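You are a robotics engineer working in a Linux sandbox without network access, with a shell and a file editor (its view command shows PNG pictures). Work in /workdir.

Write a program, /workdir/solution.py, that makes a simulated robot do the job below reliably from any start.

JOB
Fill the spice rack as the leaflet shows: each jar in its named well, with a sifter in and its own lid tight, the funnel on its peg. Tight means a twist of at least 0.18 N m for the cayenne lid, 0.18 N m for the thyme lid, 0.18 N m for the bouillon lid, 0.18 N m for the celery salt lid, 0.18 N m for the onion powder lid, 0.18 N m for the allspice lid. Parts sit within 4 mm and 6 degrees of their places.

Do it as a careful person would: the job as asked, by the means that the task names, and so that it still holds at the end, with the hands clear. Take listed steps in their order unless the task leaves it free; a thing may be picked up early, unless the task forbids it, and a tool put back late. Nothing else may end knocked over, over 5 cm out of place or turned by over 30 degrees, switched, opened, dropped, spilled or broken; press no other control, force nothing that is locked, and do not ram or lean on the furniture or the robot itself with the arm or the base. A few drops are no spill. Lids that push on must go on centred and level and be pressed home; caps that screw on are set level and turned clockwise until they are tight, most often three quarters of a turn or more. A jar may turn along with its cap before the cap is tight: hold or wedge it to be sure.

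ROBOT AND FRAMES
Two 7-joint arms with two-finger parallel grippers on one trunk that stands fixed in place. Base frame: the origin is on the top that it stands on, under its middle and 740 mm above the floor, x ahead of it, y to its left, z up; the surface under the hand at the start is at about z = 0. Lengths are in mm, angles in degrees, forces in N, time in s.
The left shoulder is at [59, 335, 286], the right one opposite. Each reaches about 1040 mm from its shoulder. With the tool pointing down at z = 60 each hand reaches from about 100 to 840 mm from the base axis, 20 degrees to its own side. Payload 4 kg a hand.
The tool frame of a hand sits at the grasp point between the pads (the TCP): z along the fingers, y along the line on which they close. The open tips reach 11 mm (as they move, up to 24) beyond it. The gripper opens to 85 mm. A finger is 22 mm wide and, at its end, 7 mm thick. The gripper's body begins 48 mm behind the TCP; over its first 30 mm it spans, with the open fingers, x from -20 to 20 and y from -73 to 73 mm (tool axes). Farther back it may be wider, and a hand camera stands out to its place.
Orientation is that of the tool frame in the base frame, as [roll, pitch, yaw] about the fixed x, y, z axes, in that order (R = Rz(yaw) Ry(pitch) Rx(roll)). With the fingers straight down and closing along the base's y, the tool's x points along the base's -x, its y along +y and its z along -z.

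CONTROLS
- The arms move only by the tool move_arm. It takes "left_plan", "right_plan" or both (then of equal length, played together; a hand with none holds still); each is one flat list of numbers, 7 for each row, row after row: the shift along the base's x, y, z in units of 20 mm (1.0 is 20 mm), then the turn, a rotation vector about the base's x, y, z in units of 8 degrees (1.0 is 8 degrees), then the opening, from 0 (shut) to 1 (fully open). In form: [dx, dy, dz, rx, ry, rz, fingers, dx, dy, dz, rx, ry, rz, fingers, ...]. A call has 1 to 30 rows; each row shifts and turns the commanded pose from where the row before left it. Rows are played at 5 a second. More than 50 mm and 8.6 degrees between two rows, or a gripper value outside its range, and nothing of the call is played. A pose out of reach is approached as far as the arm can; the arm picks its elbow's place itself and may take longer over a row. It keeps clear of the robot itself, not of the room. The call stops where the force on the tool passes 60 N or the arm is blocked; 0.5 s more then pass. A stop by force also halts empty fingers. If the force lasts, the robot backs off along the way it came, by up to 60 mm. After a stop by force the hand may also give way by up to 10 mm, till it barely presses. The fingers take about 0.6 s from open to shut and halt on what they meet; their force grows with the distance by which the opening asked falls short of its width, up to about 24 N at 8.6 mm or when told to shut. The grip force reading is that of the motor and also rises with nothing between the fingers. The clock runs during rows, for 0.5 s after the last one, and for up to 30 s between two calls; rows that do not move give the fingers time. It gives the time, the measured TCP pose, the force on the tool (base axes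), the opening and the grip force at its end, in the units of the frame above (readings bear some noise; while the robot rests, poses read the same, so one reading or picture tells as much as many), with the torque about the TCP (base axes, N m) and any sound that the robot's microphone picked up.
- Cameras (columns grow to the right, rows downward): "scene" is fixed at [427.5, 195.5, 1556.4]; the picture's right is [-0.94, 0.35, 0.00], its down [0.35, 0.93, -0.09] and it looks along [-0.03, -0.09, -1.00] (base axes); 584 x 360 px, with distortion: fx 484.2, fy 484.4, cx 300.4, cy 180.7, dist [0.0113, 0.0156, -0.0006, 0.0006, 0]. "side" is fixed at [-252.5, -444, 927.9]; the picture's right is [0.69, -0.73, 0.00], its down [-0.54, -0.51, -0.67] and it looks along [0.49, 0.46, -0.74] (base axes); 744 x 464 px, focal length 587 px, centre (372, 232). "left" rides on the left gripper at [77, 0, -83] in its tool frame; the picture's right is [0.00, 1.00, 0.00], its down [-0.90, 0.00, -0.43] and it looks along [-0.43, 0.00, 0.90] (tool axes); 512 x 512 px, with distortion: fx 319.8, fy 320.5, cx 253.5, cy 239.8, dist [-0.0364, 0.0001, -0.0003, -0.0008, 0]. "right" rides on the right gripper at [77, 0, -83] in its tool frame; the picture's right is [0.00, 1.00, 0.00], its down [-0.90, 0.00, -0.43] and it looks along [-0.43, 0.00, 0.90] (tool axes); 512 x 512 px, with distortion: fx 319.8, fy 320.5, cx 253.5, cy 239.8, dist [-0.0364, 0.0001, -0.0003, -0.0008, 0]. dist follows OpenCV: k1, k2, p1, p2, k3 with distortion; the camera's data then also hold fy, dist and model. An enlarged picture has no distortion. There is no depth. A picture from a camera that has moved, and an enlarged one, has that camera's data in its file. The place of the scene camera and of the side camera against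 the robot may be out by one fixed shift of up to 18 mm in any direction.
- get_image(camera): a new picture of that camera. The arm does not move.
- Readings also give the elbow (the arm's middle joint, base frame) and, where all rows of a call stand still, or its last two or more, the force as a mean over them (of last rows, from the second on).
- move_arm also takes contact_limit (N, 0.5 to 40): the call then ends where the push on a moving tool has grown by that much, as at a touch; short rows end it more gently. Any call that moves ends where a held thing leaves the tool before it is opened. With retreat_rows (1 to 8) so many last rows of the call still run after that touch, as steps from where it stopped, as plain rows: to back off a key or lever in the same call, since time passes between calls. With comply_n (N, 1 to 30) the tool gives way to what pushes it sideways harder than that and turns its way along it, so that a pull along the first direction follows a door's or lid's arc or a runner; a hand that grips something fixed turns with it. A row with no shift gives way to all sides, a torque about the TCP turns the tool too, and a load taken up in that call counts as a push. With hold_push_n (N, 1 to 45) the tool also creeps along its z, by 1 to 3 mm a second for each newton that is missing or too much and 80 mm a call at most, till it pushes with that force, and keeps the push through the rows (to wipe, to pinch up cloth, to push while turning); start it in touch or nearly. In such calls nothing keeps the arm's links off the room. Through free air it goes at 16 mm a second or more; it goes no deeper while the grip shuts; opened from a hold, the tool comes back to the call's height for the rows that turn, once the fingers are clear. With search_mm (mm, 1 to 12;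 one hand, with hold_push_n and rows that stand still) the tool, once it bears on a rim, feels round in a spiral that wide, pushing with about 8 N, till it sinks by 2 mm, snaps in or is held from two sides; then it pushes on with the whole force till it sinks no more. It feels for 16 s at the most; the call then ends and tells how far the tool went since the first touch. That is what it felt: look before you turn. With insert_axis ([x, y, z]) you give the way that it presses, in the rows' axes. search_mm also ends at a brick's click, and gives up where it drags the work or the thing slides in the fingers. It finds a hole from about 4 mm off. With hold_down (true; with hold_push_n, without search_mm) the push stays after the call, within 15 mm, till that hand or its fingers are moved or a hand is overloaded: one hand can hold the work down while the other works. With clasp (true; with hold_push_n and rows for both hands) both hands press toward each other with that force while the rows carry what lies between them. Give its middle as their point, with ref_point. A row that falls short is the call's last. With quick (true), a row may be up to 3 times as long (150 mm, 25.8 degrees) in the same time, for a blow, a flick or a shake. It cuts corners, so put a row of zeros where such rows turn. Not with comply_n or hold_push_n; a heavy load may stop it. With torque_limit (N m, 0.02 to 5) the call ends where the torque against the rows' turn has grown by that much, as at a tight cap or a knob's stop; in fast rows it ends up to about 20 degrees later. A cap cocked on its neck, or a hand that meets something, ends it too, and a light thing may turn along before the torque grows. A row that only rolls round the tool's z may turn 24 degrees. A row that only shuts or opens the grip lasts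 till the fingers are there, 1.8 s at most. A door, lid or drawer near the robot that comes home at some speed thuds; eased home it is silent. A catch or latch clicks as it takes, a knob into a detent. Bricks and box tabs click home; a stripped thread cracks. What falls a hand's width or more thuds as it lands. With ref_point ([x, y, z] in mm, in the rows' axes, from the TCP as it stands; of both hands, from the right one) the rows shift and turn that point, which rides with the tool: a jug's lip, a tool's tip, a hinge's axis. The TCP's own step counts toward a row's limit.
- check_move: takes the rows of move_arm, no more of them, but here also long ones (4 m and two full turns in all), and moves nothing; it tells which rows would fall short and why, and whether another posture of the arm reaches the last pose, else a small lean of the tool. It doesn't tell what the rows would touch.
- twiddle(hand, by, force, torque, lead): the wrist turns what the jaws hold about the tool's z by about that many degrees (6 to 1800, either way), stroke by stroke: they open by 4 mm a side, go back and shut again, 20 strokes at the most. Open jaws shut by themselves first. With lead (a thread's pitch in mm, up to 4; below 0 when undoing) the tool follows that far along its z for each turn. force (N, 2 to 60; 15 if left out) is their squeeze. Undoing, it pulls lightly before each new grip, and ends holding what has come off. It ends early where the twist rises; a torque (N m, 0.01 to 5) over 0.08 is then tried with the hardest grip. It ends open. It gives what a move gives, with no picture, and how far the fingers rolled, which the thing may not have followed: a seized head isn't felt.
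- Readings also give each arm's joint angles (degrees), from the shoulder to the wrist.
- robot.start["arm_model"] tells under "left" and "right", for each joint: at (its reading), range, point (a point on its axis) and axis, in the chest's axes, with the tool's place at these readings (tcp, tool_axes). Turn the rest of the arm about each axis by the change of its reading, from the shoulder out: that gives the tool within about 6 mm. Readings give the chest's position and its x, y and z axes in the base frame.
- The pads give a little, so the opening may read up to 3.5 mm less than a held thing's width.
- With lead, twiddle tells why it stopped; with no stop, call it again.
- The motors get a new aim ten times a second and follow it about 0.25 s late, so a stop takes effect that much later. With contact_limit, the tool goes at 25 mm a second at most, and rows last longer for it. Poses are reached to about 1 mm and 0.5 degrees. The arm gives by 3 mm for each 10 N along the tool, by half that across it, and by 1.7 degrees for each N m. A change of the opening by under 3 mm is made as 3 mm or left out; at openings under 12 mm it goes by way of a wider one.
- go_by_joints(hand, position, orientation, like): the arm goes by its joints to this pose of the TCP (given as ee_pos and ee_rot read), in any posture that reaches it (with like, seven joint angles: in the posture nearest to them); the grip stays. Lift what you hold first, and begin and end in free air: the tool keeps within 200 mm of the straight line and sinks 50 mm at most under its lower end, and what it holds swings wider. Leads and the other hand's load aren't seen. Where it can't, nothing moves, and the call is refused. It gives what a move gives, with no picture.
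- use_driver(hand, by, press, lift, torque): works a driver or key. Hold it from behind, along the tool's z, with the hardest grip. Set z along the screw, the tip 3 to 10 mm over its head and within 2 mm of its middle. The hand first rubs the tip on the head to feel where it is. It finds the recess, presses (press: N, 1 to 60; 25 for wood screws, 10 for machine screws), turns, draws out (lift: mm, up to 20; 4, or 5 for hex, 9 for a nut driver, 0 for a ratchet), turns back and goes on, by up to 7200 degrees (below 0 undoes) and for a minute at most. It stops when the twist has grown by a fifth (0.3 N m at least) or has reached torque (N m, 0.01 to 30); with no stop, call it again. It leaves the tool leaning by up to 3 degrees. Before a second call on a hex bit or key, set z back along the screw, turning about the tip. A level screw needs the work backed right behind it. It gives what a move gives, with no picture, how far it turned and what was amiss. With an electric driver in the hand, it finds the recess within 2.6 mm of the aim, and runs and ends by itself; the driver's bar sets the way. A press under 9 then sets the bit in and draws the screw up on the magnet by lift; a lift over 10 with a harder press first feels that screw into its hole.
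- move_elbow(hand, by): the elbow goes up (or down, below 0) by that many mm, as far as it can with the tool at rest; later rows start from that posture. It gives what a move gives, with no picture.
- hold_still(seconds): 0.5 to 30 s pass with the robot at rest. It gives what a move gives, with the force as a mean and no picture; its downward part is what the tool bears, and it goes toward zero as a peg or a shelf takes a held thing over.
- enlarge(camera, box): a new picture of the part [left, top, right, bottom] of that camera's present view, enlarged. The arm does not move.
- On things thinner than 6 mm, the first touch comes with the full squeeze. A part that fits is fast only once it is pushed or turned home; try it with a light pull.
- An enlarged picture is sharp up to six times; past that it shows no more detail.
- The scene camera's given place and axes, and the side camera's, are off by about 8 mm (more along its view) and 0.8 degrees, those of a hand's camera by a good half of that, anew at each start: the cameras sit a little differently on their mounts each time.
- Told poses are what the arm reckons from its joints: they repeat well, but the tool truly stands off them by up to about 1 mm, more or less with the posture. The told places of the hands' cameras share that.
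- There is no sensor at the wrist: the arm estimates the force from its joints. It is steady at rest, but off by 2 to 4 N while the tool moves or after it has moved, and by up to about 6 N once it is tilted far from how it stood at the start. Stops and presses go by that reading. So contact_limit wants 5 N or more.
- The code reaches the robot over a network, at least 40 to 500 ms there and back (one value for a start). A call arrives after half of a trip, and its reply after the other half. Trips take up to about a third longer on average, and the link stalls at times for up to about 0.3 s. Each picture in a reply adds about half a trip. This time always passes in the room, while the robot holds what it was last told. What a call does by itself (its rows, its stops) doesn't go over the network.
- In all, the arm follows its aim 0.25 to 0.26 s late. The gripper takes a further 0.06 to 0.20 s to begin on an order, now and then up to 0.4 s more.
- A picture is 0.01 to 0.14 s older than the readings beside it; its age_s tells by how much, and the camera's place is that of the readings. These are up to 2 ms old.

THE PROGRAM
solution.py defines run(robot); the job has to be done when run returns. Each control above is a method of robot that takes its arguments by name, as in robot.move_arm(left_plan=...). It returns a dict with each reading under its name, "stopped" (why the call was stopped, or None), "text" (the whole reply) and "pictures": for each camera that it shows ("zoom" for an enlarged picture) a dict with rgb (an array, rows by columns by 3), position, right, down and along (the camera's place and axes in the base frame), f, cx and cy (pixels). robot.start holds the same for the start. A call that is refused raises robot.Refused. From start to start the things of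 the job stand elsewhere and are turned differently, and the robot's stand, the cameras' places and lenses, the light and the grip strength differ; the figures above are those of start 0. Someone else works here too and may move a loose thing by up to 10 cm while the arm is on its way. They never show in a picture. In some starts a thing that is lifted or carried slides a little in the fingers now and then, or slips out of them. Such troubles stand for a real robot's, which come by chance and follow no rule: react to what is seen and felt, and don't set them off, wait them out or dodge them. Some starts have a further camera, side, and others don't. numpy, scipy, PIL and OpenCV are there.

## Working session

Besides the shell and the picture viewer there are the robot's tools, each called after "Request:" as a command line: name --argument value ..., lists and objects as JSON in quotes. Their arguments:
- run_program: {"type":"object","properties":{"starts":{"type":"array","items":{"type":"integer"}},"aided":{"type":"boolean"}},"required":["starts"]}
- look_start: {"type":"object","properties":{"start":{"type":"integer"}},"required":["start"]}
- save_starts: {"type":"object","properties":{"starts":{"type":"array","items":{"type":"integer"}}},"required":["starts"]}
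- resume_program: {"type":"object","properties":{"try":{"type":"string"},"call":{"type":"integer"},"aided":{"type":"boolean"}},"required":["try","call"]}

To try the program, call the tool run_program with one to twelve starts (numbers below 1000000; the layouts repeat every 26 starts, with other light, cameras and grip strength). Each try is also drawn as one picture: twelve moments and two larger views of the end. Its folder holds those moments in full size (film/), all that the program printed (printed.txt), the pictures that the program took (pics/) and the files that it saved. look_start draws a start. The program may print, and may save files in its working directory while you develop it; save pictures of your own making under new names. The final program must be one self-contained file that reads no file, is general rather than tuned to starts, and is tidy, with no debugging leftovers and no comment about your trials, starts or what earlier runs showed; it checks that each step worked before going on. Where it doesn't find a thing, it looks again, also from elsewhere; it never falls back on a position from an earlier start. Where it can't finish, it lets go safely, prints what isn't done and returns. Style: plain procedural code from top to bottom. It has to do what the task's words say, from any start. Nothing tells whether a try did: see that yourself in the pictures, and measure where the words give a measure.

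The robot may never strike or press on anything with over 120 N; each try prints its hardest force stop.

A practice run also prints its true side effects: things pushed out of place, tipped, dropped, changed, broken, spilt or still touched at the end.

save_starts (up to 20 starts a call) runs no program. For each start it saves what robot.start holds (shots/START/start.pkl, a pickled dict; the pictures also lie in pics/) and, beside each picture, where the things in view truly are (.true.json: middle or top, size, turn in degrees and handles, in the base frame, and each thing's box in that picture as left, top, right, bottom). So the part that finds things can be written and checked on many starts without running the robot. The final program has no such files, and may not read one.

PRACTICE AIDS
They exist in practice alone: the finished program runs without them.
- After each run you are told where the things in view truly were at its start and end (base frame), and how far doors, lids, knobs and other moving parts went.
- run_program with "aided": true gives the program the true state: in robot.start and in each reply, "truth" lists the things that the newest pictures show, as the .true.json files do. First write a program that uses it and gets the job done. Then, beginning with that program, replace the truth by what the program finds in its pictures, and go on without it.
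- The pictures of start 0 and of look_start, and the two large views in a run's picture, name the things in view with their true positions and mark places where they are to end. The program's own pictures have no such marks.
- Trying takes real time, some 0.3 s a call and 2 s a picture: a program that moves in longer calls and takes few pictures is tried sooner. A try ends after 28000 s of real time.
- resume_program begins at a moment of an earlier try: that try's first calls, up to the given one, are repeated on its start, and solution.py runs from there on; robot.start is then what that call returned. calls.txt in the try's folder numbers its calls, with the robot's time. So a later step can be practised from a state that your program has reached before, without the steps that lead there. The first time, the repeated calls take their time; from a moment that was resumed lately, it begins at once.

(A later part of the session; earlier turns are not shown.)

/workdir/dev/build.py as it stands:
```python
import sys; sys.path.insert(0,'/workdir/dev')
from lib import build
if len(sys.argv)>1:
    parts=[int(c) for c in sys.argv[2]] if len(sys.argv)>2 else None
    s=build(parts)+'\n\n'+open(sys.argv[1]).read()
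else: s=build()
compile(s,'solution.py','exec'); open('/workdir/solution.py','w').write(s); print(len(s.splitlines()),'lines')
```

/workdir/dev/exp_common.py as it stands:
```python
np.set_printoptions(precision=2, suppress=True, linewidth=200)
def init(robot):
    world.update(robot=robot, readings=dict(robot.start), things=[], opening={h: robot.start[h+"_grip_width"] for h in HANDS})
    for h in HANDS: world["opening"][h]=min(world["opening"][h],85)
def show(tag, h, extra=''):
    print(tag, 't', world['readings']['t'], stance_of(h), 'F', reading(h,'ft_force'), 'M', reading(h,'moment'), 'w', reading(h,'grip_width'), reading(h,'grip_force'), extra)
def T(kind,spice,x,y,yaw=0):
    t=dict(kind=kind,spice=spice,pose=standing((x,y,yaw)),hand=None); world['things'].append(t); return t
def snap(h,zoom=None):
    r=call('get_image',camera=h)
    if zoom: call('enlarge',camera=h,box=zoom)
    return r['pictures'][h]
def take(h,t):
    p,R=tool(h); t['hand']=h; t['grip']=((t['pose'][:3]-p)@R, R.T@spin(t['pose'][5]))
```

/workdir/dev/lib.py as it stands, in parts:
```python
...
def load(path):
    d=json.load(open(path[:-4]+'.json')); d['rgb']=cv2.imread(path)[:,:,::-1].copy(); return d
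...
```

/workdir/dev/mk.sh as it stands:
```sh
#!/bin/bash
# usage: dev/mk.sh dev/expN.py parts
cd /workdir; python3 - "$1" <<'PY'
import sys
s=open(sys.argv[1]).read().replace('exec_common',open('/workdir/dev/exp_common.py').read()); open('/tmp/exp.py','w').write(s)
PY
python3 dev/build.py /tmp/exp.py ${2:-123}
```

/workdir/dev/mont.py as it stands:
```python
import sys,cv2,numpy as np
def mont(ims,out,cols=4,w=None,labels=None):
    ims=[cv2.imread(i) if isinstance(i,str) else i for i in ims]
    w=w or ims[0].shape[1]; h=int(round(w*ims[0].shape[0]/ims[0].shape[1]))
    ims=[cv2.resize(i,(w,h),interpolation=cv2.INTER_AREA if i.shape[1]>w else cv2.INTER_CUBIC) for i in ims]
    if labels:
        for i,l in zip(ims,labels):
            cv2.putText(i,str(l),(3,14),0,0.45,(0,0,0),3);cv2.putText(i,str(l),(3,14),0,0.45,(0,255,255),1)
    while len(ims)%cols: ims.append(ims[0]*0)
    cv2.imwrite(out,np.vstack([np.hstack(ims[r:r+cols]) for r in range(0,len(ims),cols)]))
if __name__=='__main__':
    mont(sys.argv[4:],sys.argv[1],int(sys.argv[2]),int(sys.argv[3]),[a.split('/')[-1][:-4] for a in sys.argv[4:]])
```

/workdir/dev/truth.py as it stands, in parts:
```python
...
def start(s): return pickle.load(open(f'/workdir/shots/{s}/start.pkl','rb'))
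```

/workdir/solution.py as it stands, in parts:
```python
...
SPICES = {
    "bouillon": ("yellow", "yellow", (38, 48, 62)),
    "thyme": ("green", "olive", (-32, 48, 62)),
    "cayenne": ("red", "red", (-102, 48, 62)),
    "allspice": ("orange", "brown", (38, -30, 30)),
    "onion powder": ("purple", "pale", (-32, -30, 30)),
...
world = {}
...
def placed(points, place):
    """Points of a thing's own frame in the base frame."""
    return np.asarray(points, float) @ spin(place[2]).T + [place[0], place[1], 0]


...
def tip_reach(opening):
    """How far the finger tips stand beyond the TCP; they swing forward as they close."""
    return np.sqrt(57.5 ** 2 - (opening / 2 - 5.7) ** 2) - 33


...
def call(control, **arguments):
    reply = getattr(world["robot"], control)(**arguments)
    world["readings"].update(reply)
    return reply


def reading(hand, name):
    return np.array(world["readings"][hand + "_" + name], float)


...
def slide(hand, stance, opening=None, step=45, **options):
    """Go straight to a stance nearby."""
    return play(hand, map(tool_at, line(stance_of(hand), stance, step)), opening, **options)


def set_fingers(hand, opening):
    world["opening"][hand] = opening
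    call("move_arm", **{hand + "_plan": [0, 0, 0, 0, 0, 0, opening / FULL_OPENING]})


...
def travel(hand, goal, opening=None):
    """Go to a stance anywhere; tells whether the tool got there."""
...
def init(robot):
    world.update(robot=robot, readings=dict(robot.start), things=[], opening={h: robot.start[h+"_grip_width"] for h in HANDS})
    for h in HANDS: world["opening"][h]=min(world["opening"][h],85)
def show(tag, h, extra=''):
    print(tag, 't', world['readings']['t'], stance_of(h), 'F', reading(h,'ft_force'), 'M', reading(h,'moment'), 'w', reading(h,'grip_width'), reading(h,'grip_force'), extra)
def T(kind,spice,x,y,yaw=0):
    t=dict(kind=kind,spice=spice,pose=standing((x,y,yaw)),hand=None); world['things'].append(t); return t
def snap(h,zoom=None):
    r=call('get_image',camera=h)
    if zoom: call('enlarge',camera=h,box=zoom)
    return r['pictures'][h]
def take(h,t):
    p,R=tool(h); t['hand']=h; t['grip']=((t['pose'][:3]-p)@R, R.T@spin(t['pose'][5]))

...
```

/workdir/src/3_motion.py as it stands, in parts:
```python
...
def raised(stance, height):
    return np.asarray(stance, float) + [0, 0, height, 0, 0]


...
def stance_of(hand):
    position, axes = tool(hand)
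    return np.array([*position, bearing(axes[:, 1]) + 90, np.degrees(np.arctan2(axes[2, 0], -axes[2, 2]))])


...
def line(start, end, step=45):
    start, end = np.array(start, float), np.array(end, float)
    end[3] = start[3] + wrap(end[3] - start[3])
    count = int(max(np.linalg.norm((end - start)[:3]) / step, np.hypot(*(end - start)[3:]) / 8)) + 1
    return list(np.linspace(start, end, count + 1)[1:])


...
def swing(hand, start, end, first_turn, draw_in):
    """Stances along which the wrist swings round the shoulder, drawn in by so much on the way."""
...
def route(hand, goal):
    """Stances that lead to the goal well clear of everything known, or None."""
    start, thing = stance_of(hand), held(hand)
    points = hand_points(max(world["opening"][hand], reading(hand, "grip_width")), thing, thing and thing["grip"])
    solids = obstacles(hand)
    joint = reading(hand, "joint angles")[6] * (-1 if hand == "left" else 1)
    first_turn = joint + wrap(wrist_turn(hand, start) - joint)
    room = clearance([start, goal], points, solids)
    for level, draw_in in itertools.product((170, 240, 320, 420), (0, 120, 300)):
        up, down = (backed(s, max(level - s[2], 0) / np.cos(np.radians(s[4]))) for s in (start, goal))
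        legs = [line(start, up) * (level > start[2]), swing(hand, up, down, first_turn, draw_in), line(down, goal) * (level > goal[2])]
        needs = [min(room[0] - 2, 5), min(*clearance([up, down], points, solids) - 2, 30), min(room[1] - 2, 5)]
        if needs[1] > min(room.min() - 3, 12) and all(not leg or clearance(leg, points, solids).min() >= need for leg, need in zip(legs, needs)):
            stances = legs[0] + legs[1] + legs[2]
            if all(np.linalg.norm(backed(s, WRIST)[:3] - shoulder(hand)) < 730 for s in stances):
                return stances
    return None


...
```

```bash
cd /workdir; python3 - <<'EOF'
p='/workdir/src/3_motion.py'; s=open(p).read()
s=s.replace('''        legs = [line(start, up) * (level > start[2]), swing(hand, up, down, first_turn, draw_in), line(down, goal) * (level > goal[2])]
''','''        legs = [line(start, up) if level > start[2] else [], swing(hand, up, down, first_turn, draw_in),
                line(down, goal) if level > goal[2] else []]
''')
open(p,'w').write(s)
EOF
cat > dev/mock.py <<'EOF'
"""kinematic stand-in for the robot, to shake out the planning code"""
import numpy as np, pickle, copy
from scipy.spatial.transform import Rotation as Rot
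def wrap(a): return (a+180)%360-180
class Mock:
    class Refused(Exception): pass
    def __init__(s,n):
        s.start=pickle.load(open(f'/workdir/shots/{n}/start.pkl','rb')); s.r={k:v for k,v in s.start.items() if k!='pictures'}; s.calls=0; s.log=[]
    def _arm(s,h):
        p=np.array(s.r[h+'_ee_pos']);R=Rot.from_euler('xyz',s.r[h+'_ee_rot'],degrees=True).as_matrix()
        S=np.array([60,332 if h=='left' else -332,286.]);w=p-310*R[:,2]-S;d=np.linalg.norm(w)
        a=np.arctan2(w[2],np.hypot(*w[:2]))+np.arccos(np.clip((421**2+d*d-314**2)/(2*421*d),-1,1));th=np.arctan2(w[1],w[0])
        s.r[h+'_elbow']=(S+421*np.array([np.cos(a)*np.cos(th),np.cos(a)*np.sin(th),np.sin(a)])).tolist()
        rel=np.degrees(np.arctan2(R[1,1],R[0,1]))+90-np.degrees(th);sg=-1 if h=='left' else 1
        j=list(s.r[h+'_joint angles']);j[6]+=wrap(sg*rel-j[6]);j[2]=0;s.r[h+'_joint angles']=j
        if abs(j[6])>178 or not 240<d<735: print('MOCK limit',h,round(j[6]),round(d),p.round())
    def move_arm(s,left_plan=None,right_plan=None,**k):
        s.calls+=1
        for h,pl in(('left',left_plan),('right',right_plan)):
            if pl is None: continue
            rows=np.array(pl).reshape(-1,7);assert 1<=len(rows)<=30
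            for r in rows:
                assert np.linalg.norm(r[:3])<=2.5 and np.linalg.norm(r[3:6])*8<=8.6 and 0<=r[6]<=1,r
                s.r[h+'_ee_pos']=(np.array(s.r[h+'_ee_pos'])+20*r[:3]).tolist()
                s.r[h+'_ee_rot']=(Rot.from_rotvec(8*r[3:6],degrees=True)*Rot.from_euler('xyz',s.r[h+'_ee_rot'],degrees=True)).as_euler('xyz',degrees=True).tolist()
                s.r[h+'_grip_width']=85*r[6];s._arm(h)
        s.r['t']=round(s.r['t']+len(rows)*.2+.7,1);return dict(s.r,pictures={})
    def __getattr__(s,n):
        def f(**k):
            s.calls+=1;return dict(s.r,pictures={k.get('camera'):s.start['pictures'].get(k.get('camera'))})
        return f
if __name__=='__main__':
    import runpy,sys,time;t=time.time();m=Mock(int(sys.argv[1]));runpy.run_path('/workdir/solution.py')['run'](m);print(m.calls,'calls',time.time()-t)
EOF
dev/mk.sh dev/exp1.py; python3 dev/mock.py 25 | cut -c1-200
```

```text
801 lines
True
park t 9.9 [140. 620. 400.  75.  -0.] F [0. 0. 0.] M [0. 0. 0.] w 85.0 0.1 [33.   25.    0.   64.1   2.1  91.   -0.52]
True
hover t 18.7 [457. 142. 200. 116.  -0.] F [0. 0. 0.] M [0. 0. 0.] w 85.0 0.0 [ 20.9   32.6    0.    82.4  -26.7   78.2   65.95]
None
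None
down t 20.9 [457.   142.    72.14 116.    -0.  ] F [0. 0. 0.] M [0. 0. 0.] w 70.0 0.0 
grip t 21.8 [457.   142.    72.14 116.    -0.  ] F [0. 0. 0.] M [0. 0. 0.] w 0.0 0.0 
lift t 23.1 [457. 142. 200. 116.  -0.] F [0. 0. 0.] M [0. 0. 0.] w 0.0 0.0 
t: 0.0
left_ee_pos: [457.0, 41.5, 363.7]
left_ee_rot: [180.0, 0.0, 179.8]
left_ft_force: [0.0, 0.0, 0.0]
left_moment: [0.0, 0.0, 0.0]
left_grip_width: 85.1
left_grip_force: 0.1
left_joint angles: [33.0, 25.0, -5.0, 64.1, 2.1, 91.0, 142.7]
left_elbow: [212.1, 238.0, 667.0]
right_ee_pos: [538.1, -421.1, 261.6]
right_ee_rot: [179.8, 0.2, 179.9]
right_ft_force: [0.0, 0.0, 0.0]
right_moment: [0.0, 0.0, 0.0]
right_grip_width: 85.1
right_grip_force: 0.0
right_joint angles: [20.9, 32.6, 54.0, 82.4, -26.7, 78.2, -146.0]
right_elbow: [279.1, -255.1, 636.9]
chest position: [0.1, 0.3, 285.9]
chest axes: [[1.0, 0.0004, 0.0], [-0.0004, 1.0, 0.0], [0.0, 0.0, 1.0]]
True
over t 26.8 [406.08  51.46 149.14   6.     0.  ] F [0. 0. 0.] M [0. 0. 0.] w 0.0 0.0 [ 20.9   32.6    0.    82.4  -26.7   78.2  -41.93]
None
in t 27.9 [406.08  51.46  92.14   6.    -0.  ] F [0. 0. 0.] M [0. 0. 0.] w 0.0 0.0 
t: 0.0
left_ee_pos: [457.0, 41.5, 363.7]
left_ee_rot: [180.0, 0.0, 179.8]
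left_ft_force: [0.0, 0.0, 0.0]
left_moment: [0.0, 0.0, 0.0]
left_grip_width: 85.1
left_grip_force: 0.1
left_joint angles: [33.0, 25.0, -5.0, 64.1, 2.1, 91.0, 142.7]
left_elbow: [212.1, 238.0, 667.0]
right_ee_pos: [538.1, -421.1, 261.6]
right_ee_rot: [179.8, 0.2, 179.9]
right_ft_force: [0.0, 0.0, 0.0]
right_moment: [0.0, 0.0, 0.0]
right_grip_width: 85.1
right_grip_force: 0.0
right_joint angles: [20.9, 32.6, 54.0, 82.4, -26.7, 78.2, -146.0]
right_elbow: [279.1, -255.1, 636.9]
chest position: [0.1, 0.3, 285.9]
chest axes: [[1.0, 0.0004, 0.0], [-0.0004, 1.0, 0.0], [0.0, 0.0, 1.0]]
23 calls 0.19236326217651367
```

Request:
run_program --starts '[25]'

```text
start 25: the program ran to its end; ended at 42 s after 23 calls; force stops 0; side effects: none; picture: runs/010_start25/film.png
truly, at the start (base frame, mm): spice rack middle [369.0, -55.0, 31.0], turned -84.0 degrees; cayenne jar middle [457.0, 142.0, 41.0], turned 116.0 degrees; jar sifter middle [456.0, 353.0, 8.0], turned -169.0 degrees; thyme jar middle [340.0, 407.0, 41.0], turned -83.0 degrees; jar sifter middle [385.0, 152.0, 8.0], turned 12.0 degrees; bouillon jar middle [155.0, 360.0, 41.0], turned -8.0 degrees; jar sifter middle [350.0, 218.0, 8.0], turned -132.0 degrees; celery salt jar middle [430.0, 232.0, 41.0], turned 132.0 degrees; jar sifter middle [520.0, -456.0, 8.0], turned 2.0 degrees; onion powder jar middle [231.0, 312.0, 41.0], turned -138.0 degrees; jar sifter middle [189.0, -67.0, 8.0], turned 84.0 degrees; allspice jar middle [170.0, 184.0, 41.0], turned 10.0 degrees; jar sifter middle [112.0, -91.0, 8.0], turned 109.0 degrees; spice funnel middle [208.0, 83.0, 25.0], turned -162.0 degrees; cayenne lid middle [594.0, -420.0, 11.0], turned 109.0 degrees; thyme lid middle [174.0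, -223.0, 11.0], turned -70.0 degrees
truly, at the end (base frame, mm): spice rack middle [369.0, -55.0, 31.0], turned -84.0 degrees; cayenne jar middle [495.0, 94.0, 41.0], turned 115.0 degrees; jar sifter middle [456.0, 353.0, 8.0], turned -169.0 degrees; thyme jar middle [340.0, 407.0, 41.0], turned -83.0 degrees; jar sifter middle [385.0, 152.0, 8.0], turned 12.0 degrees; bouillon jar middle [155.0, 360.0, 41.0], turned -8.0 degrees; jar sifter middle [350.0, 218.0, 8.0], turned -132.0 degrees; celery salt jar middle [430.0, 232.0, 41.0], turned 132.0 degrees; jar sifter middle [520.0, -456.0, 8.0], turned 2.0 degrees; onion powder jar middle [231.0, 312.0, 41.0], turned -138.0 degrees; jar sifter middle [189.0, -67.0, 8.0], turned 84.0 degrees; allspice jar middle [170.0, 184.0, 41.0], turned 10.0 degrees; jar sifter middle [112.0, -91.0, 8.0], turned 109.0 degrees; spice funnel middle [208.0, 83.0, 25.0], turned -162.0 degrees; cayenne lid middle [594.0, -420.0, 11.0], turned 109.0 degrees; thyme lid middle [174.0, -223.0, 11.0], turned -70.0 degrees
True
park t 11.0 [140.3 620.  400.3  75.1   0. ] F [2.3 1.  0.3] M [-0.41  0.28 -0.1 ] w 85.1 0.0 [-37.7  -3.4  35.   92.1   1.7  90.7  -2.4]
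True
hover t 20.1 [457.  141.8 198.2 115.9  -0.2] F [ 0.9 -1.1  1.3] M [0.29 0.1  0.08] w 85.1 0.0 [ 42.4  48.9 -18.6  53.5  14.2  79.7  58.4]
None
None
down t 25.3 [456.7 141.5  72.7 116.2   0. ] F [ 0.5 -0.4 -0.3] M [0.17 0.16 0.06] w 70.0 0.1 
grip t 27.6 [456.7 141.6  73.4 116.2  -0. ] F [ 0.5 -0.4 -0.4] M [0.19 0.17 0.07] w 0.0 28.8 
lift t 29.6 [456.4 142.5 200.3 116.3   0.2] F [ 0.3 -1.8  0.1] M [0.4  0.08 0.  ] w 0.0 28.7 
t: 30.9
left_ee_pos: [140.5, 620.0, 400.3]
left_ee_rot: [179.9, 0.0, 75.4]
left_ft_force: [3.1, 0.1, 0.7]
left_mean force: [3.03, 0.28, 0.62]
left_moment: [-0.25, 0.36, -0.02]
left_grip_width: 85.1
left_grip_force: 0.0
left_joint angles: [-37.6, -3.4, 35.0, 92.1, 1.8, 90.6, -2.9]
left_elbow: [38.9, 322.0, 706.1]
right_ee_pos: [456.3, 142.6, 199.3]
right_ee_rot: [179.9, -0.2, 115.8]
right_ft_force: [-0.6, -1.1, 0.1]
right_mean force: [-0.45, -1.11, 0.1]
right_moment: [0.29, -0.12, 0.06]
right_grip_width: 0.0
right_grip_force: 28.6
right_joint angles: [42.2, 48.6, -19.0, 54.1, 14.3, 79.1, 58.1]
right_elbow: [297.0, -122.8, 565.9]
chest position: [0.1, 0.3, 285.9]
chest axes: [[1.0, 0.0, 0.0], [0.0, 1.0, 0.0], [0.0, 0.0, 1.0]]
True
over t 35.8 [406.   50.9 149.    6.2  -0.1] F [-0.3 -1.3  0. ] M [ 0.2  -0.09  0.1 ] w 0.0 27.9 [ 52.   36.1   7.4  86.1  -5.3  58.1 -37. ]
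None
in t 40.0 [406.4  51.4  92.1   6.3  -0.1] F [-1.1 -0.2 -0.2] M [ 0.17 -0.02 -0.01] w 0.0 28.7 
t: 40.0
left_ee_pos: [140.5, 620.0, 400.3]
left_ee_rot: [179.9, 0.0, 75.4]
left_ft_force: [3.1, 0.4, 0.6]
left_moment: [-0.29, 0.35, -0.03]
left_grip_width: 85.1
left_grip_force: 0.0
left_joint angles: [-37.6, -3.4, 35.0, 92.1, 1.8, 90.6, -2.9]
left_elbow: [38.9, 322.0, 706.1]
right_ee_pos: [406.4, 51.4, 92.1]
right_ee_rot: [-179.9, 0.1, 6.3]
right_ft_force: [-1.1, -0.2, -0.2]
right_moment: [0.17, -0.02, -0.01]
right_grip_width: 0.0
right_grip_force: 28.7
right_joint angles: [51.6, 40.8, 6.7, 89.5, -5.9, 50.1, -36.5]
right_elbow: [235.0, -117.9, 604.1]
right joints allow a turn about the tool's z of: [180.0, -260.0]
chest position: [0.1, 0.3, 285.9]
chest axes: [[1.0, 0.0, 0.0], [0.0, 1.0, 0.0], [0.0, 0.0, 1.0]]
```

```bash
cd /workdir; cat runs/010_start25/calls.txt | tr '\n' ';'; ls runs/010_start25/pics/*.png | tr '\n' ' '; python3 dev/mont.py v/a.png 3 420 $(ls runs/010_start25/pics/0*_right.png | sed -n 2,7p)
```

```text
1 2.9 s move_arm;2 9.8 s move_arm;3 11.0 s move_arm;4 17.9 s move_arm;5 20.1 s move_arm;6 20.5 s get_image;7 22.0 s move_arm;8 22.4 s get_image;9 25.3 s move_arm;10 25.6 s get_image;11 27.6 s move_arm;12 28.0 s get_image;13 29.6 s move_arm;14 30.9 s hold_still;15 31.3 s get_image;16 31.8 s enlarge;17 35.8 s move_arm;18 36.2 s get_image;19 36.7 s enlarge;20 40.0 s move_arm;21 40.3 s get_image;22 40.8 s enlarge;23 41.3 s enlarge;runs/010_start25/pics/000_left.png runs/010_start25/pics/000_right.png runs/010_start25/pics/000_scene.png runs/010_start25/pics/000_side.png runs/010_start25/pics/008_right.png runs/010_start25/pics/010_right.png runs/010_start25/pics/013_right.png runs/010_start25/pics/015_right.png runs/010_start25/pics/019_right.png runs/010_start25/pics/020_zoom.png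 runs/010_start25/pics/022_right.png runs/010_start25/pics/024_zoom.png runs/010_start25/pics/026_right.png runs/010_start25/pics/027_zoom.png runs/010_start25/pics/028_zoom.png 
```

View /workdir/v/a.png

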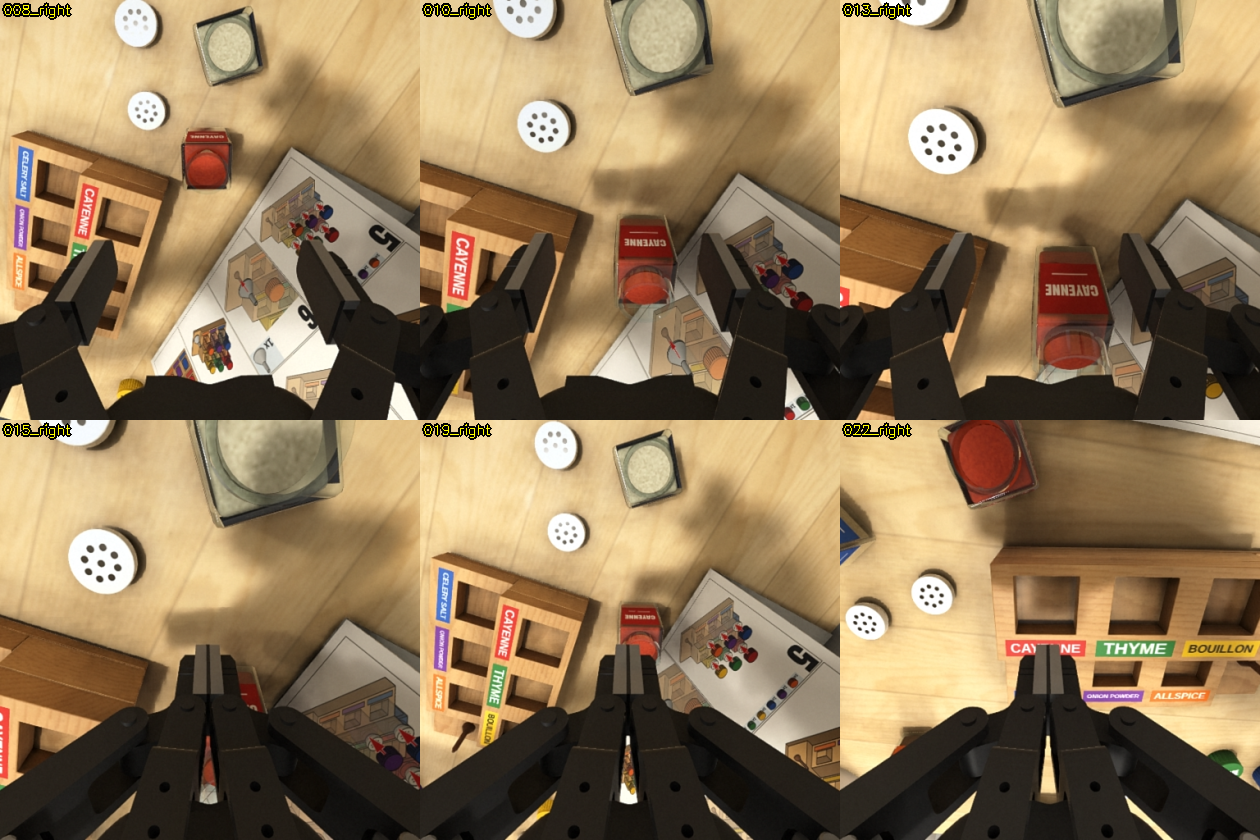

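```bash
cd /workdir
cat > dev/exp1.py <<'EOF'
exec_common
def run(robot):
    init(robot)
    world['rack']=np.array([369,-55,-84.]); world['leaflet']=np.array([530,-55,-90.])
    cay=T('jar','cayenne',495,94,115)
    h='right'
    z=50+tip_reach(44)
    print(slide(h,[495,94,120,115,0],opening=60)); snap(h)
    print(slide(h,[495,94,z,115,0],contact_limit=8)); show('down',h)
    set_fingers(h,0); show('grip',h); take(h,cay)
    snap(h)
    slide(h,[495,94,200,115,0]); show('lift',h)
    snap(h,[128,200,384,456])
    well=placed(SPICES['cayenne'][2],world['rack'])
    print(travel(h,[*well[:2],62+z+15,6,0])); show('over',h,reading(h,'joint angles'))
    snap(h,[128,150,384,406])
    print(slide(h,[*well[:2],20+z,6,0],contact_limit=8)); show('in',h)
    print(world['readings']['stopped'])
    snap(h,[128,150,384,406])
    call('enlarge',camera='side',box=[250,130,450,280])
EOF
dev/mk.sh dev/exp1.py;python3 dev/mock.py 25 | tail -1
```

```text
795 lines
16 calls 0.10497546195983887
```

Request:
resume_program --try "010_start25" --call 7

```text
start 25: the program ran to its end; ended at 41 s after 15 calls; force stops 0; side effects: sr cayenne is still touched; picture: runs/011_start25/film.png
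truly, at the start (base frame, mm): spice rack middle [369.0, -55.0, 31.0], turned -84.0 degrees; cayenne jar middle [457.0, 142.0, 41.0], turned 116.0 degrees; jar sifter middle [456.0, 353.0, 8.0], turned -169.0 degrees; thyme jar middle [340.0, 407.0, 41.0], turned -83.0 degrees; jar sifter middle [385.0, 152.0, 8.0], turned 12.0 degrees; bouillon jar middle [155.0, 360.0, 41.0], turned -8.0 degrees; jar sifter middle [350.0, 218.0, 8.0], turned -132.0 degrees; celery salt jar middle [430.0, 232.0, 41.0], turned 132.0 degrees; jar sifter middle [520.0, -456.0, 8.0], turned 2.0 degrees; onion powder jar middle [231.0, 312.0, 41.0], turned -138.0 degrees; jar sifter middle [189.0, -67.0, 8.0], turned 84.0 degrees; allspice jar middle [170.0, 184.0, 41.0], turned 10.0 degrees; jar sifter middle [112.0, -91.0, 8.0], turned 109.0 degrees; spice funnel middle [208.0, 83.0, 25.0], turned -162.0 degrees; cayenne lid middle [594.0, -420.0, 11.0], turned 109.0 degrees; thyme lid middle [174.0, -223.0, 11.0], turned -70.0 degrees
truly, at the end (base frame, mm): spice rack middle [369.0, -55.0, 31.0], turned -84.0 degrees; cayenne jar middle [406.0, 51.0, 85.0], turned 6.0 degrees; jar sifter middle [456.0, 353.0, 8.0], turned -169.0 degrees; thyme jar middle [340.0, 407.0, 41.0], turned -83.0 degrees; jar sifter middle [385.0, 152.0, 8.0], turned 12.0 degrees; bouillon jar middle [155.0, 360.0, 41.0], turned -8.0 degrees; jar sifter middle [350.0, 218.0, 8.0], turned -132.0 degrees; celery salt jar middle [430.0, 232.0, 41.0], turned 132.0 degrees; jar sifter middle [520.0, -456.0, 8.0], turned 2.0 degrees; onion powder jar middle [231.0, 312.0, 41.0], turned -138.0 degrees; jar sifter middle [189.0, -67.0, 8.0], turned 84.0 degrees; allspice jar middle [170.0, 184.0, 41.0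], turned 10.0 degrees; jar sifter middle [112.0, -91.0, 8.0], turned 109.0 degrees; spice funnel middle [208.0, 83.0, 25.0], turned -162.0 degrees; cayenne lid middle [594.0, -420.0, 11.0], turned 109.0 degrees; thyme lid middle [174.0, -223.0, 11.0], turned -70.0 degrees
None
None
down t 26.6 [495.4  93.9  72.1 114.9   0. ] F [0.1 0.5 1.6] M [0.   0.08 0.19] w 59.9 0.0 
grip t 28.5 [495.3  94.   72.2 114.9   0. ] F [0.3 1.  1.2] M [0.   0.1  0.21] w 43.9 38.6 
lift t 30.7 [495.3  94.  200.9 115.    0. ] F [ 1.4 -2.9 -1.9] M [0.44 0.16 0.07] w 43.9 38.9 
True
over t 35.6 [405.9  51.6 148.8   5.9  -0.1] F [-0.2  0.7 -1.6] M [-0.01  0.07 -0.05] w 43.9 38.7 [ 51.9  36.1   7.1  86.1  -5.1  58.  -37.5]
stopped in row 2 (right hand): the force on the tool changed by as much as was asked; the commanded pose now lies on the row's line, as far along as the tool got
in t 39.2 [407.2  51.  115.8   6.    0.2] F [ 4.3  0.6 -0.9] M [0.13 0.19 0.17] w 43.9 38.8 
stopped in row 2 (right hand): the force on the tool changed by as much as was asked; the commanded pose now lies on the row's line, as far along as the tool got
```

```bash
cd /workdir; ls runs/011_start25/pics/*.png | tr '\n' ' '; python3 dev/mont.py v/a.png 3 512 $(ls runs/011_start25/pics/0*.png | tail -9 | sed -n '2,5p;6p;8p')
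```

```text
runs/011_start25/pics/013_right.png runs/011_start25/pics/017_right.png runs/011_start25/pics/019_right.png runs/011_start25/pics/020_zoom.png runs/011_start25/pics/023_right.png runs/011_start25/pics/024_zoom.png runs/011_start25/pics/026_right.png runs/011_start25/pics/027_zoom.png runs/011_start25/pics/028_zoom.png 
```

View /workdir/v/a.png

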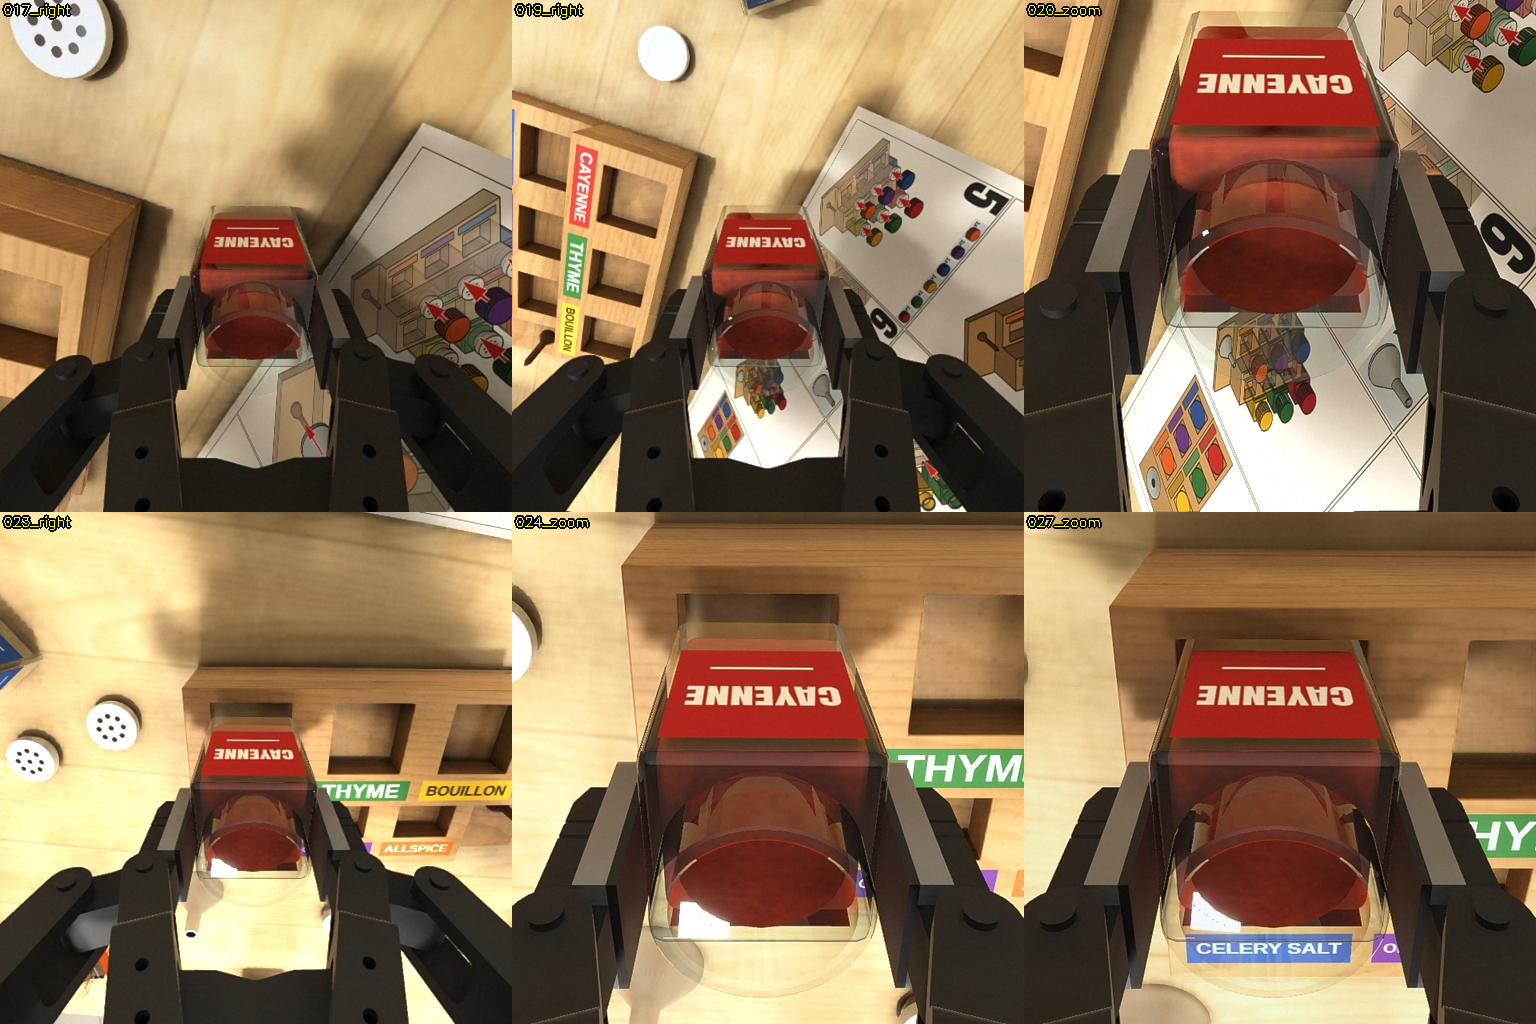

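```bash
cd /workdir; cat > dev/exp2.py <<'EOF'
exec_common
def run(robot):
    init(robot); world['opening']['right']=0
    world['rack']=np.array([369,-55,-84.]); world['leaflet']=np.array([530,-55,-90.])
    h='right'
    well=placed(SPICES['cayenne'][2],world['rack'])
    cay=T('jar','cayenne',*well[:2],6); cay['pose'][2]=44
    set_fingers(h,54); show('open',h)
    slide(h,raised(stance_of(h),60)); snap(h,[128,130,384,386])
    s=T('sifter',None,520,-456)
    print(travel(h,[520,-456,60,0,0],opening=60)); snap(h,[156,150,356,350])
    print(slide(h,[540,-456,45,0,-35])); snap(h,[156,200,356,400])
    print(slide(h,[520,-456,45,0,0]))
    z=9+tip_reach(37)
    print(slide(h,[520,-456,z,0,0],opening=50,contact_limit=8)); show('down',h)
    set_fingers(h,0); show('grip',h); take(h,s)
    snap(h,[176,200,336,360])
    slide(h,[520,-456,120,0,0]); show('lift',h)
    snap(h,[176,200,336,360])
    print(travel(h,[*well[:2],126+z+10,6,0])); show('over',h,reading(h,'joint angles'))
    snap(h,[176,180,336,340])
    call('enlarge',camera='side',box=[300,140,420,220])
    print(slide(h,[*well[:2],105+z,6,0],contact_limit=8,step=5)); show('in',h)
    snap(h,[176,180,336,340])
    call('enlarge',camera='side',box=[300,140,420,220])
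EOF
dev/mk.sh dev/exp2.py;python3 dev/mock.py 25 | tail -1; cat runs/011_start25/calls.txt | tail -4
```

```text
800 lines
26 calls 0.1842789649963379
19 39.2 s move_arm
20 39.5 s get_image
21 40.0 s enlarge
22 40.5 s enlarge
```

Request:
resume_program --try "011_start25" --call 19

```text
start 25: the program ran to its end; ended at 70 s after 26 calls; force stops 0; side effects: sr sifter3 is still touched; picture: runs/012_start25/film.png
truly, at the start (base frame, mm): spice rack middle [369.0, -55.0, 31.0], turned -84.0 degrees; cayenne jar middle [457.0, 142.0, 41.0], turned 116.0 degrees; jar sifter middle [456.0, 353.0, 8.0], turned -169.0 degrees; thyme jar middle [340.0, 407.0, 41.0], turned -83.0 degrees; jar sifter middle [385.0, 152.0, 8.0], turned 12.0 degrees; bouillon jar middle [155.0, 360.0, 41.0], turned -8.0 degrees; jar sifter middle [350.0, 218.0, 8.0], turned -132.0 degrees; celery salt jar middle [430.0, 232.0, 41.0], turned 132.0 degrees; jar sifter middle [520.0, -456.0, 8.0], turned 2.0 degrees; onion powder jar middle [231.0, 312.0, 41.0], turned -138.0 degrees; jar sifter middle [189.0, -67.0, 8.0], turned 84.0 degrees; allspice jar middle [170.0, 184.0, 41.0], turned 10.0 degrees; jar sifter middle [112.0, -91.0, 8.0], turned 109.0 degrees; spice funnel middle [208.0, 83.0, 25.0], turned -162.0 degrees; cayenne lid middle [594.0, -420.0, 11.0], turned 109.0 degrees; thyme lid middle [174.0, -223.0, 11.0], turned -70.0 degrees
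truly, at the end (base frame, mm): spice rack middle [369.0, -55.0, 31.0], turned -84.0 degrees; cayenne jar middle [406.0, 51.0, 85.0], turned 6.0 degrees; jar sifter middle [456.0, 353.0, 8.0], turned -169.0 degrees; thyme jar middle [340.0, 407.0, 41.0], turned -83.0 degrees; jar sifter middle [385.0, 152.0, 8.0], turned 12.0 degrees; bouillon jar middle [155.0, 360.0, 41.0], turned -8.0 degrees; jar sifter middle [350.0, 218.0, 8.0], turned -132.0 degrees; celery salt jar middle [430.0, 232.0, 41.0], turned 132.0 degrees; jar sifter middle [406.0, 52.0, 126.0], turned 8.0 degrees; onion powder jar middle [231.0, 312.0, 41.0], turned -138.0 degrees; jar sifter middle [189.0, -67.0, 8.0], turned 84.0 degrees; allspice jar middle [170.0, 184.0, 41.0], turned 10.0 degrees; jar sifter middle [112.0, -91.0, 8.0], turned 109.0 degrees; spice funnel middle [208.0, 83.0, 25.0], turned -162.0 degrees; cayenne lid middle [594.0, -420.0, 11.0], turned 109.0 degrees; thyme lid middle [174.0, -223.0, 11.0], turned -70.0 degrees
open t 40.6 [406.1  51.  116.1   6.    0.2] F [ 1.2 -0.1  0.4] M [0.1  0.08 0.03] w 54.4 0.1 
True
stopped in row 5 (right hand): the arm was blocked (hand on something outside); the commanded pose is now the measured one
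None
None
down t 55.1 [ 520.2 -455.4   31.2   -0.2   -0.1] F [ 0.4 -0.3  0.7] M [-0.03  0.08  0.08] w 50.4 0.1 
grip t 56.5 [ 520.3 -455.4   31.5   -0.1    0. ] F [-0.2 -0.8  0.4] M [ 0.09 -0.09  0.02] w 36.7 38.7 
lift t 58.9 [ 520.1 -456.1  120.7    0.4    0. ] F [-0.2 -1.1  0.4] M [ 0.29  0.06 -0.07] w 36.7 38.6 
True
over t 64.1 [405.3  51.5 167.3   5.9  -0.2] F [ 1.4  1.1 -0.7] M [0.02 0.14 0.08] w 36.7 38.6 [ 52.7  34.9   8.5  84.7  -5.9  60.9 -37. ]
stopped in row 7 (right hand): the force on the tool changed by as much as was asked; the commanded pose now lies on the row's line, as far along as the tool got
in t 67.8 [406.   51.3 149.9   5.9   0. ] F [-0.3  0.3 -0.2] M [-0.06 -0.13  0.1 ] w 36.7 38.5
```

```bash
cd /workdir; cat runs/012_start25/calls.txt | tail -26 | tr '\n' ';'; python3 dev/mont.py v/a.png 4 400 $(ls runs/012_start25/pics/0*_zoom.png)
```

```text
20 40.6 s move_arm;21 41.9 s move_arm;22 42.2 s get_image;23 42.8 s enlarge;24 46.8 s move_arm;25 47.2 s get_image;26 47.7 s enlarge;27 50.8 s move_arm;28 51.2 s get_image;29 51.7 s enlarge;30 53.7 s move_arm;31 55.1 s move_arm;32 56.5 s move_arm;33 56.8 s get_image;34 57.3 s enlarge;35 58.9 s move_arm;36 59.3 s get_image;37 59.8 s enlarge;38 64.1 s move_arm;39 64.4 s get_image;40 64.9 s enlarge;41 65.4 s enlarge;42 67.8 s move_arm;43 68.2 s get_image;44 68.7 s enlarge;45 69.2 s enlarge;
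```

View /workdir/v/a.png

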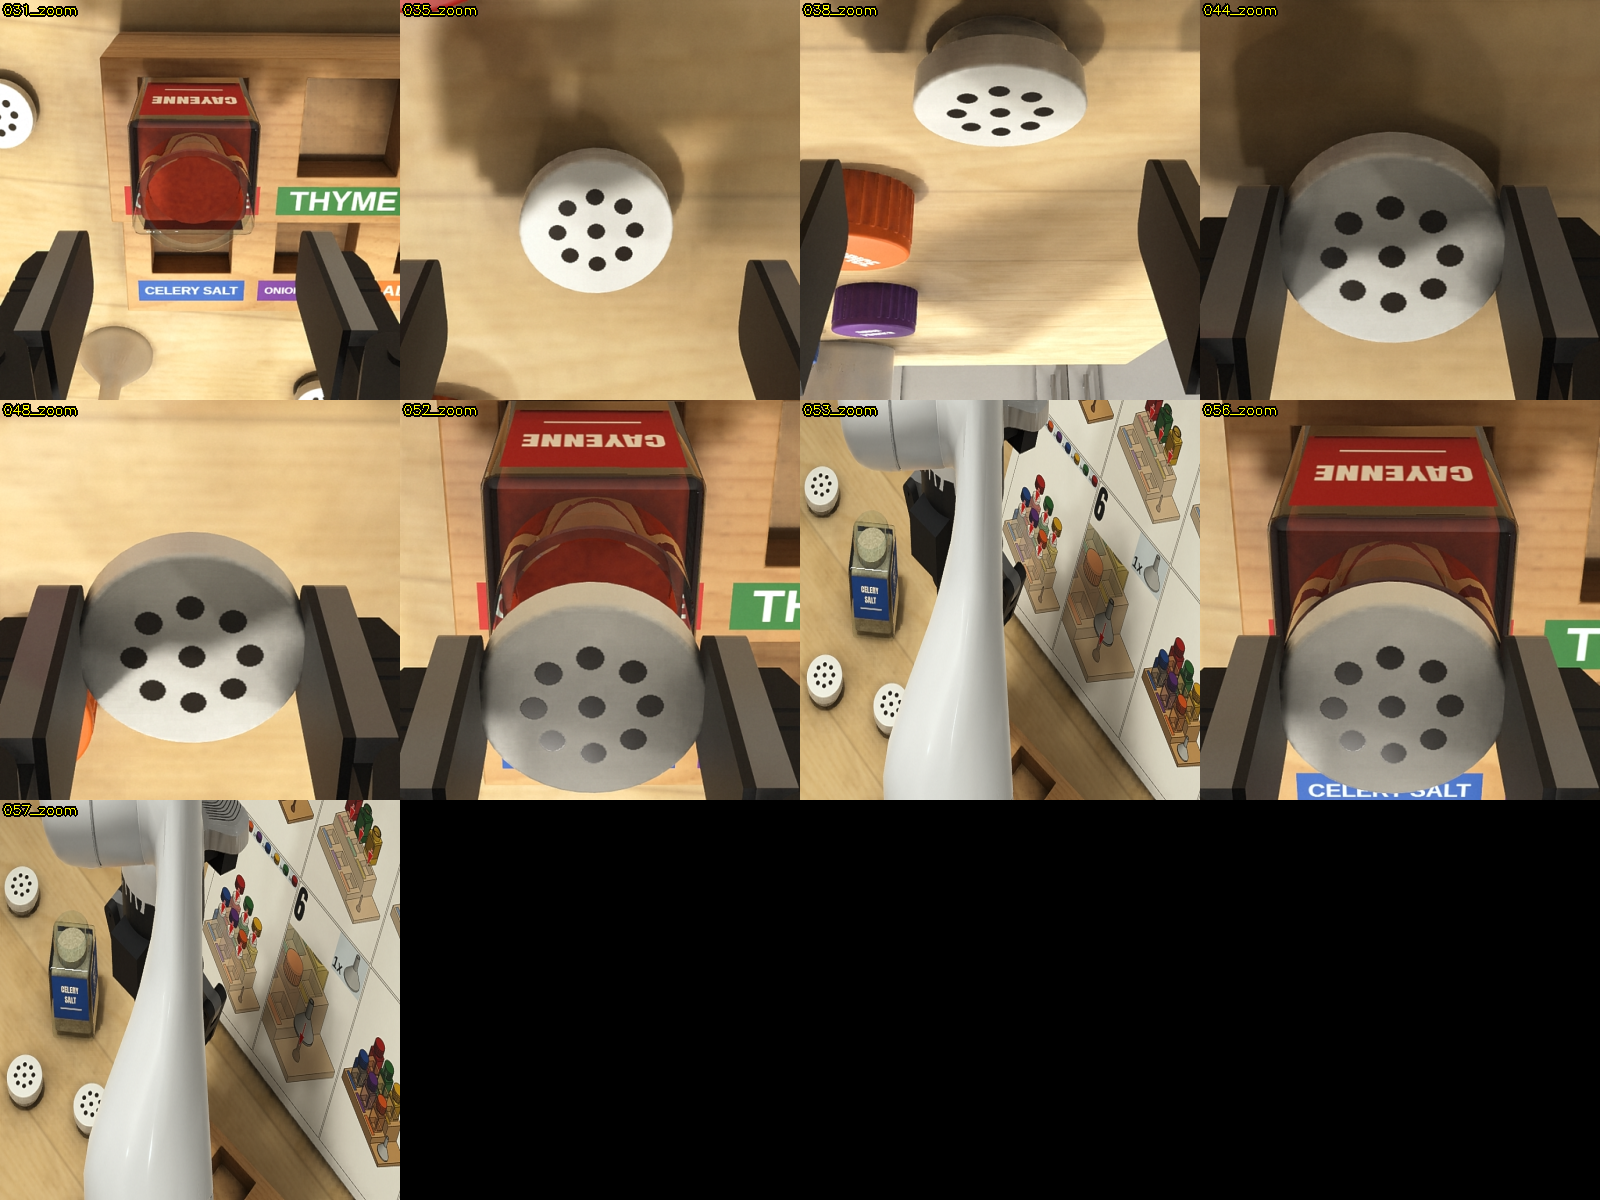

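View /workdir/runs/012_start25/film.png

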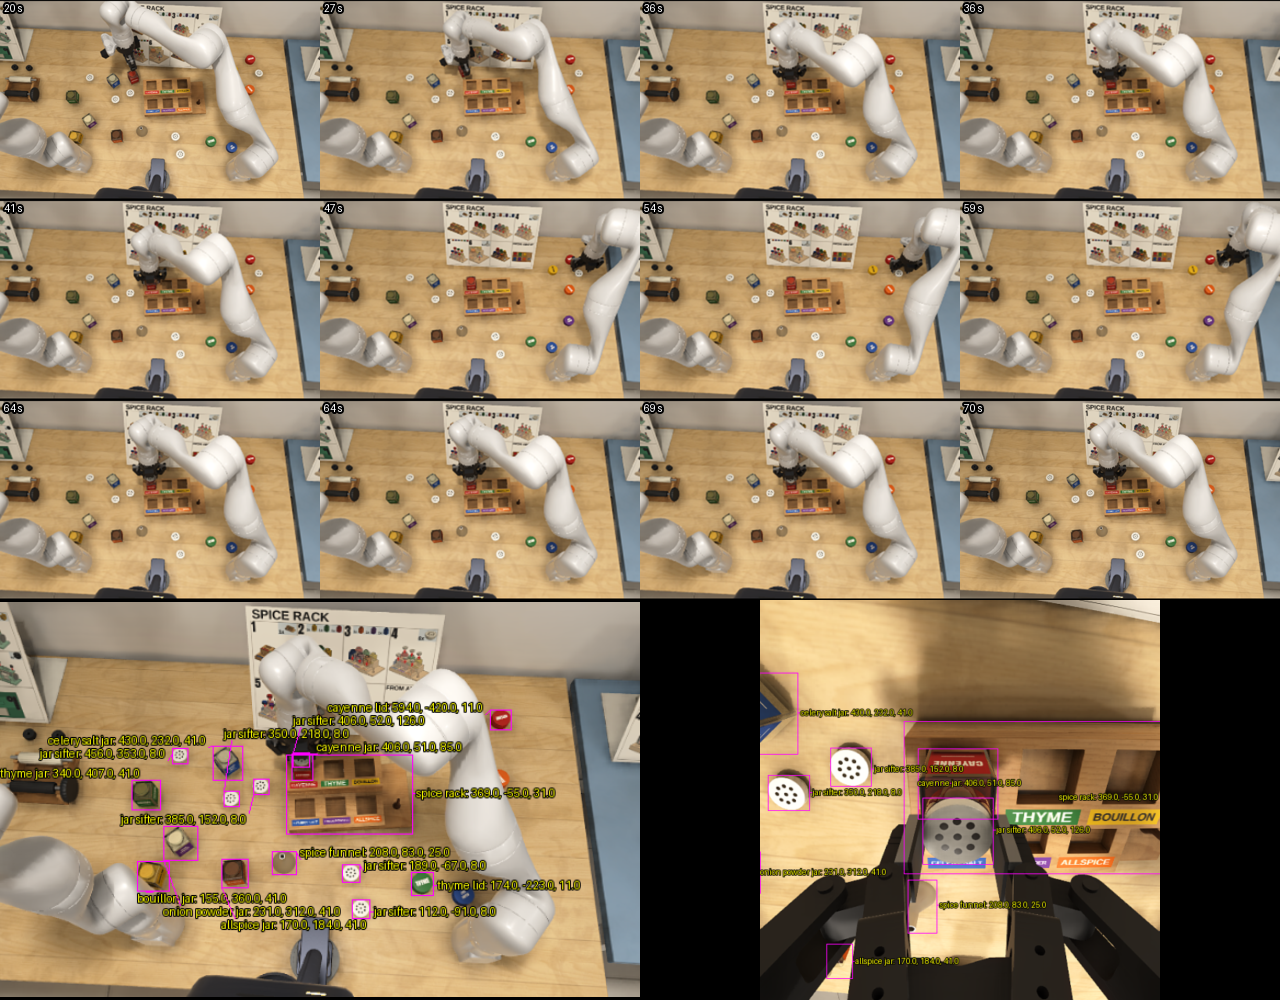

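```bash
cd /workdir; cat > dev/exp3.py <<'EOF'
exec_common
def run(robot):
    init(robot); world['opening']['right']=0
    world['rack']=np.array([369,-55,-84.]); world['leaflet']=np.array([530,-55,-90.])
    h='right'
    well=placed(SPICES['cayenne'][2],world['rack'])
    cay=T('jar','cayenne',*well[:2],6); cay['pose'][2]=44
    for f in (5,10,20,30):
        r=call('move_arm',right_plan=[0,0,0,0,0,0,0]*6,hold_push_n=f); show('push%d'%f,h,r['stopped'])
    print(r['text'])
    set_fingers(h,48); show('open',h)
    slide(h,raised(stance_of(h),25)); snap(h,[156,150,356,350])
    set_fingers(h,0)
    print(slide(h,[*well[:2],145,6,0],contact_limit=8)); show('touch',h)
    for f in (10,25,45):
        r=call('move_arm',right_plan=[0,0,0,0,0,0,0]*6,hold_push_n=f); show('push%d'%f,h,r['stopped'])
    slide(h,raised(stance_of(h),45),opening=70); snap(h,[156,150,356,350])
    s=T('lid','cayenne',594,-420)
    print(travel(h,[594,-420,70,90,0],opening=70)); snap(h,[156,150,356,350])
    z=8+tip_reach(45)
    print(slide(h,[594,-420,z,90,0],opening=58,contact_limit=8)); show('down',h)
    set_fingers(h,0); show('grip',h); take(h,s)
    snap(h,[166,190,346,370])
    slide(h,[594,-420,120,90,0]); show('lift',h)
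    print(travel(h,[*well[:2],134+z+8,6,0])); show('over',h,reading(h,'joint angles'))
    snap(h,[166,170,346,350])
    print(slide(h,[*well[:2],105+z,6,0],contact_limit=6,step=5)); show('in',h)
    snap(h,[166,170,346,350])
EOF
dev/mk.sh dev/exp3.py;python3 dev/mock.py 25 | tail -1
```

```text
803 lines
31 calls 0.15058135986328125
```

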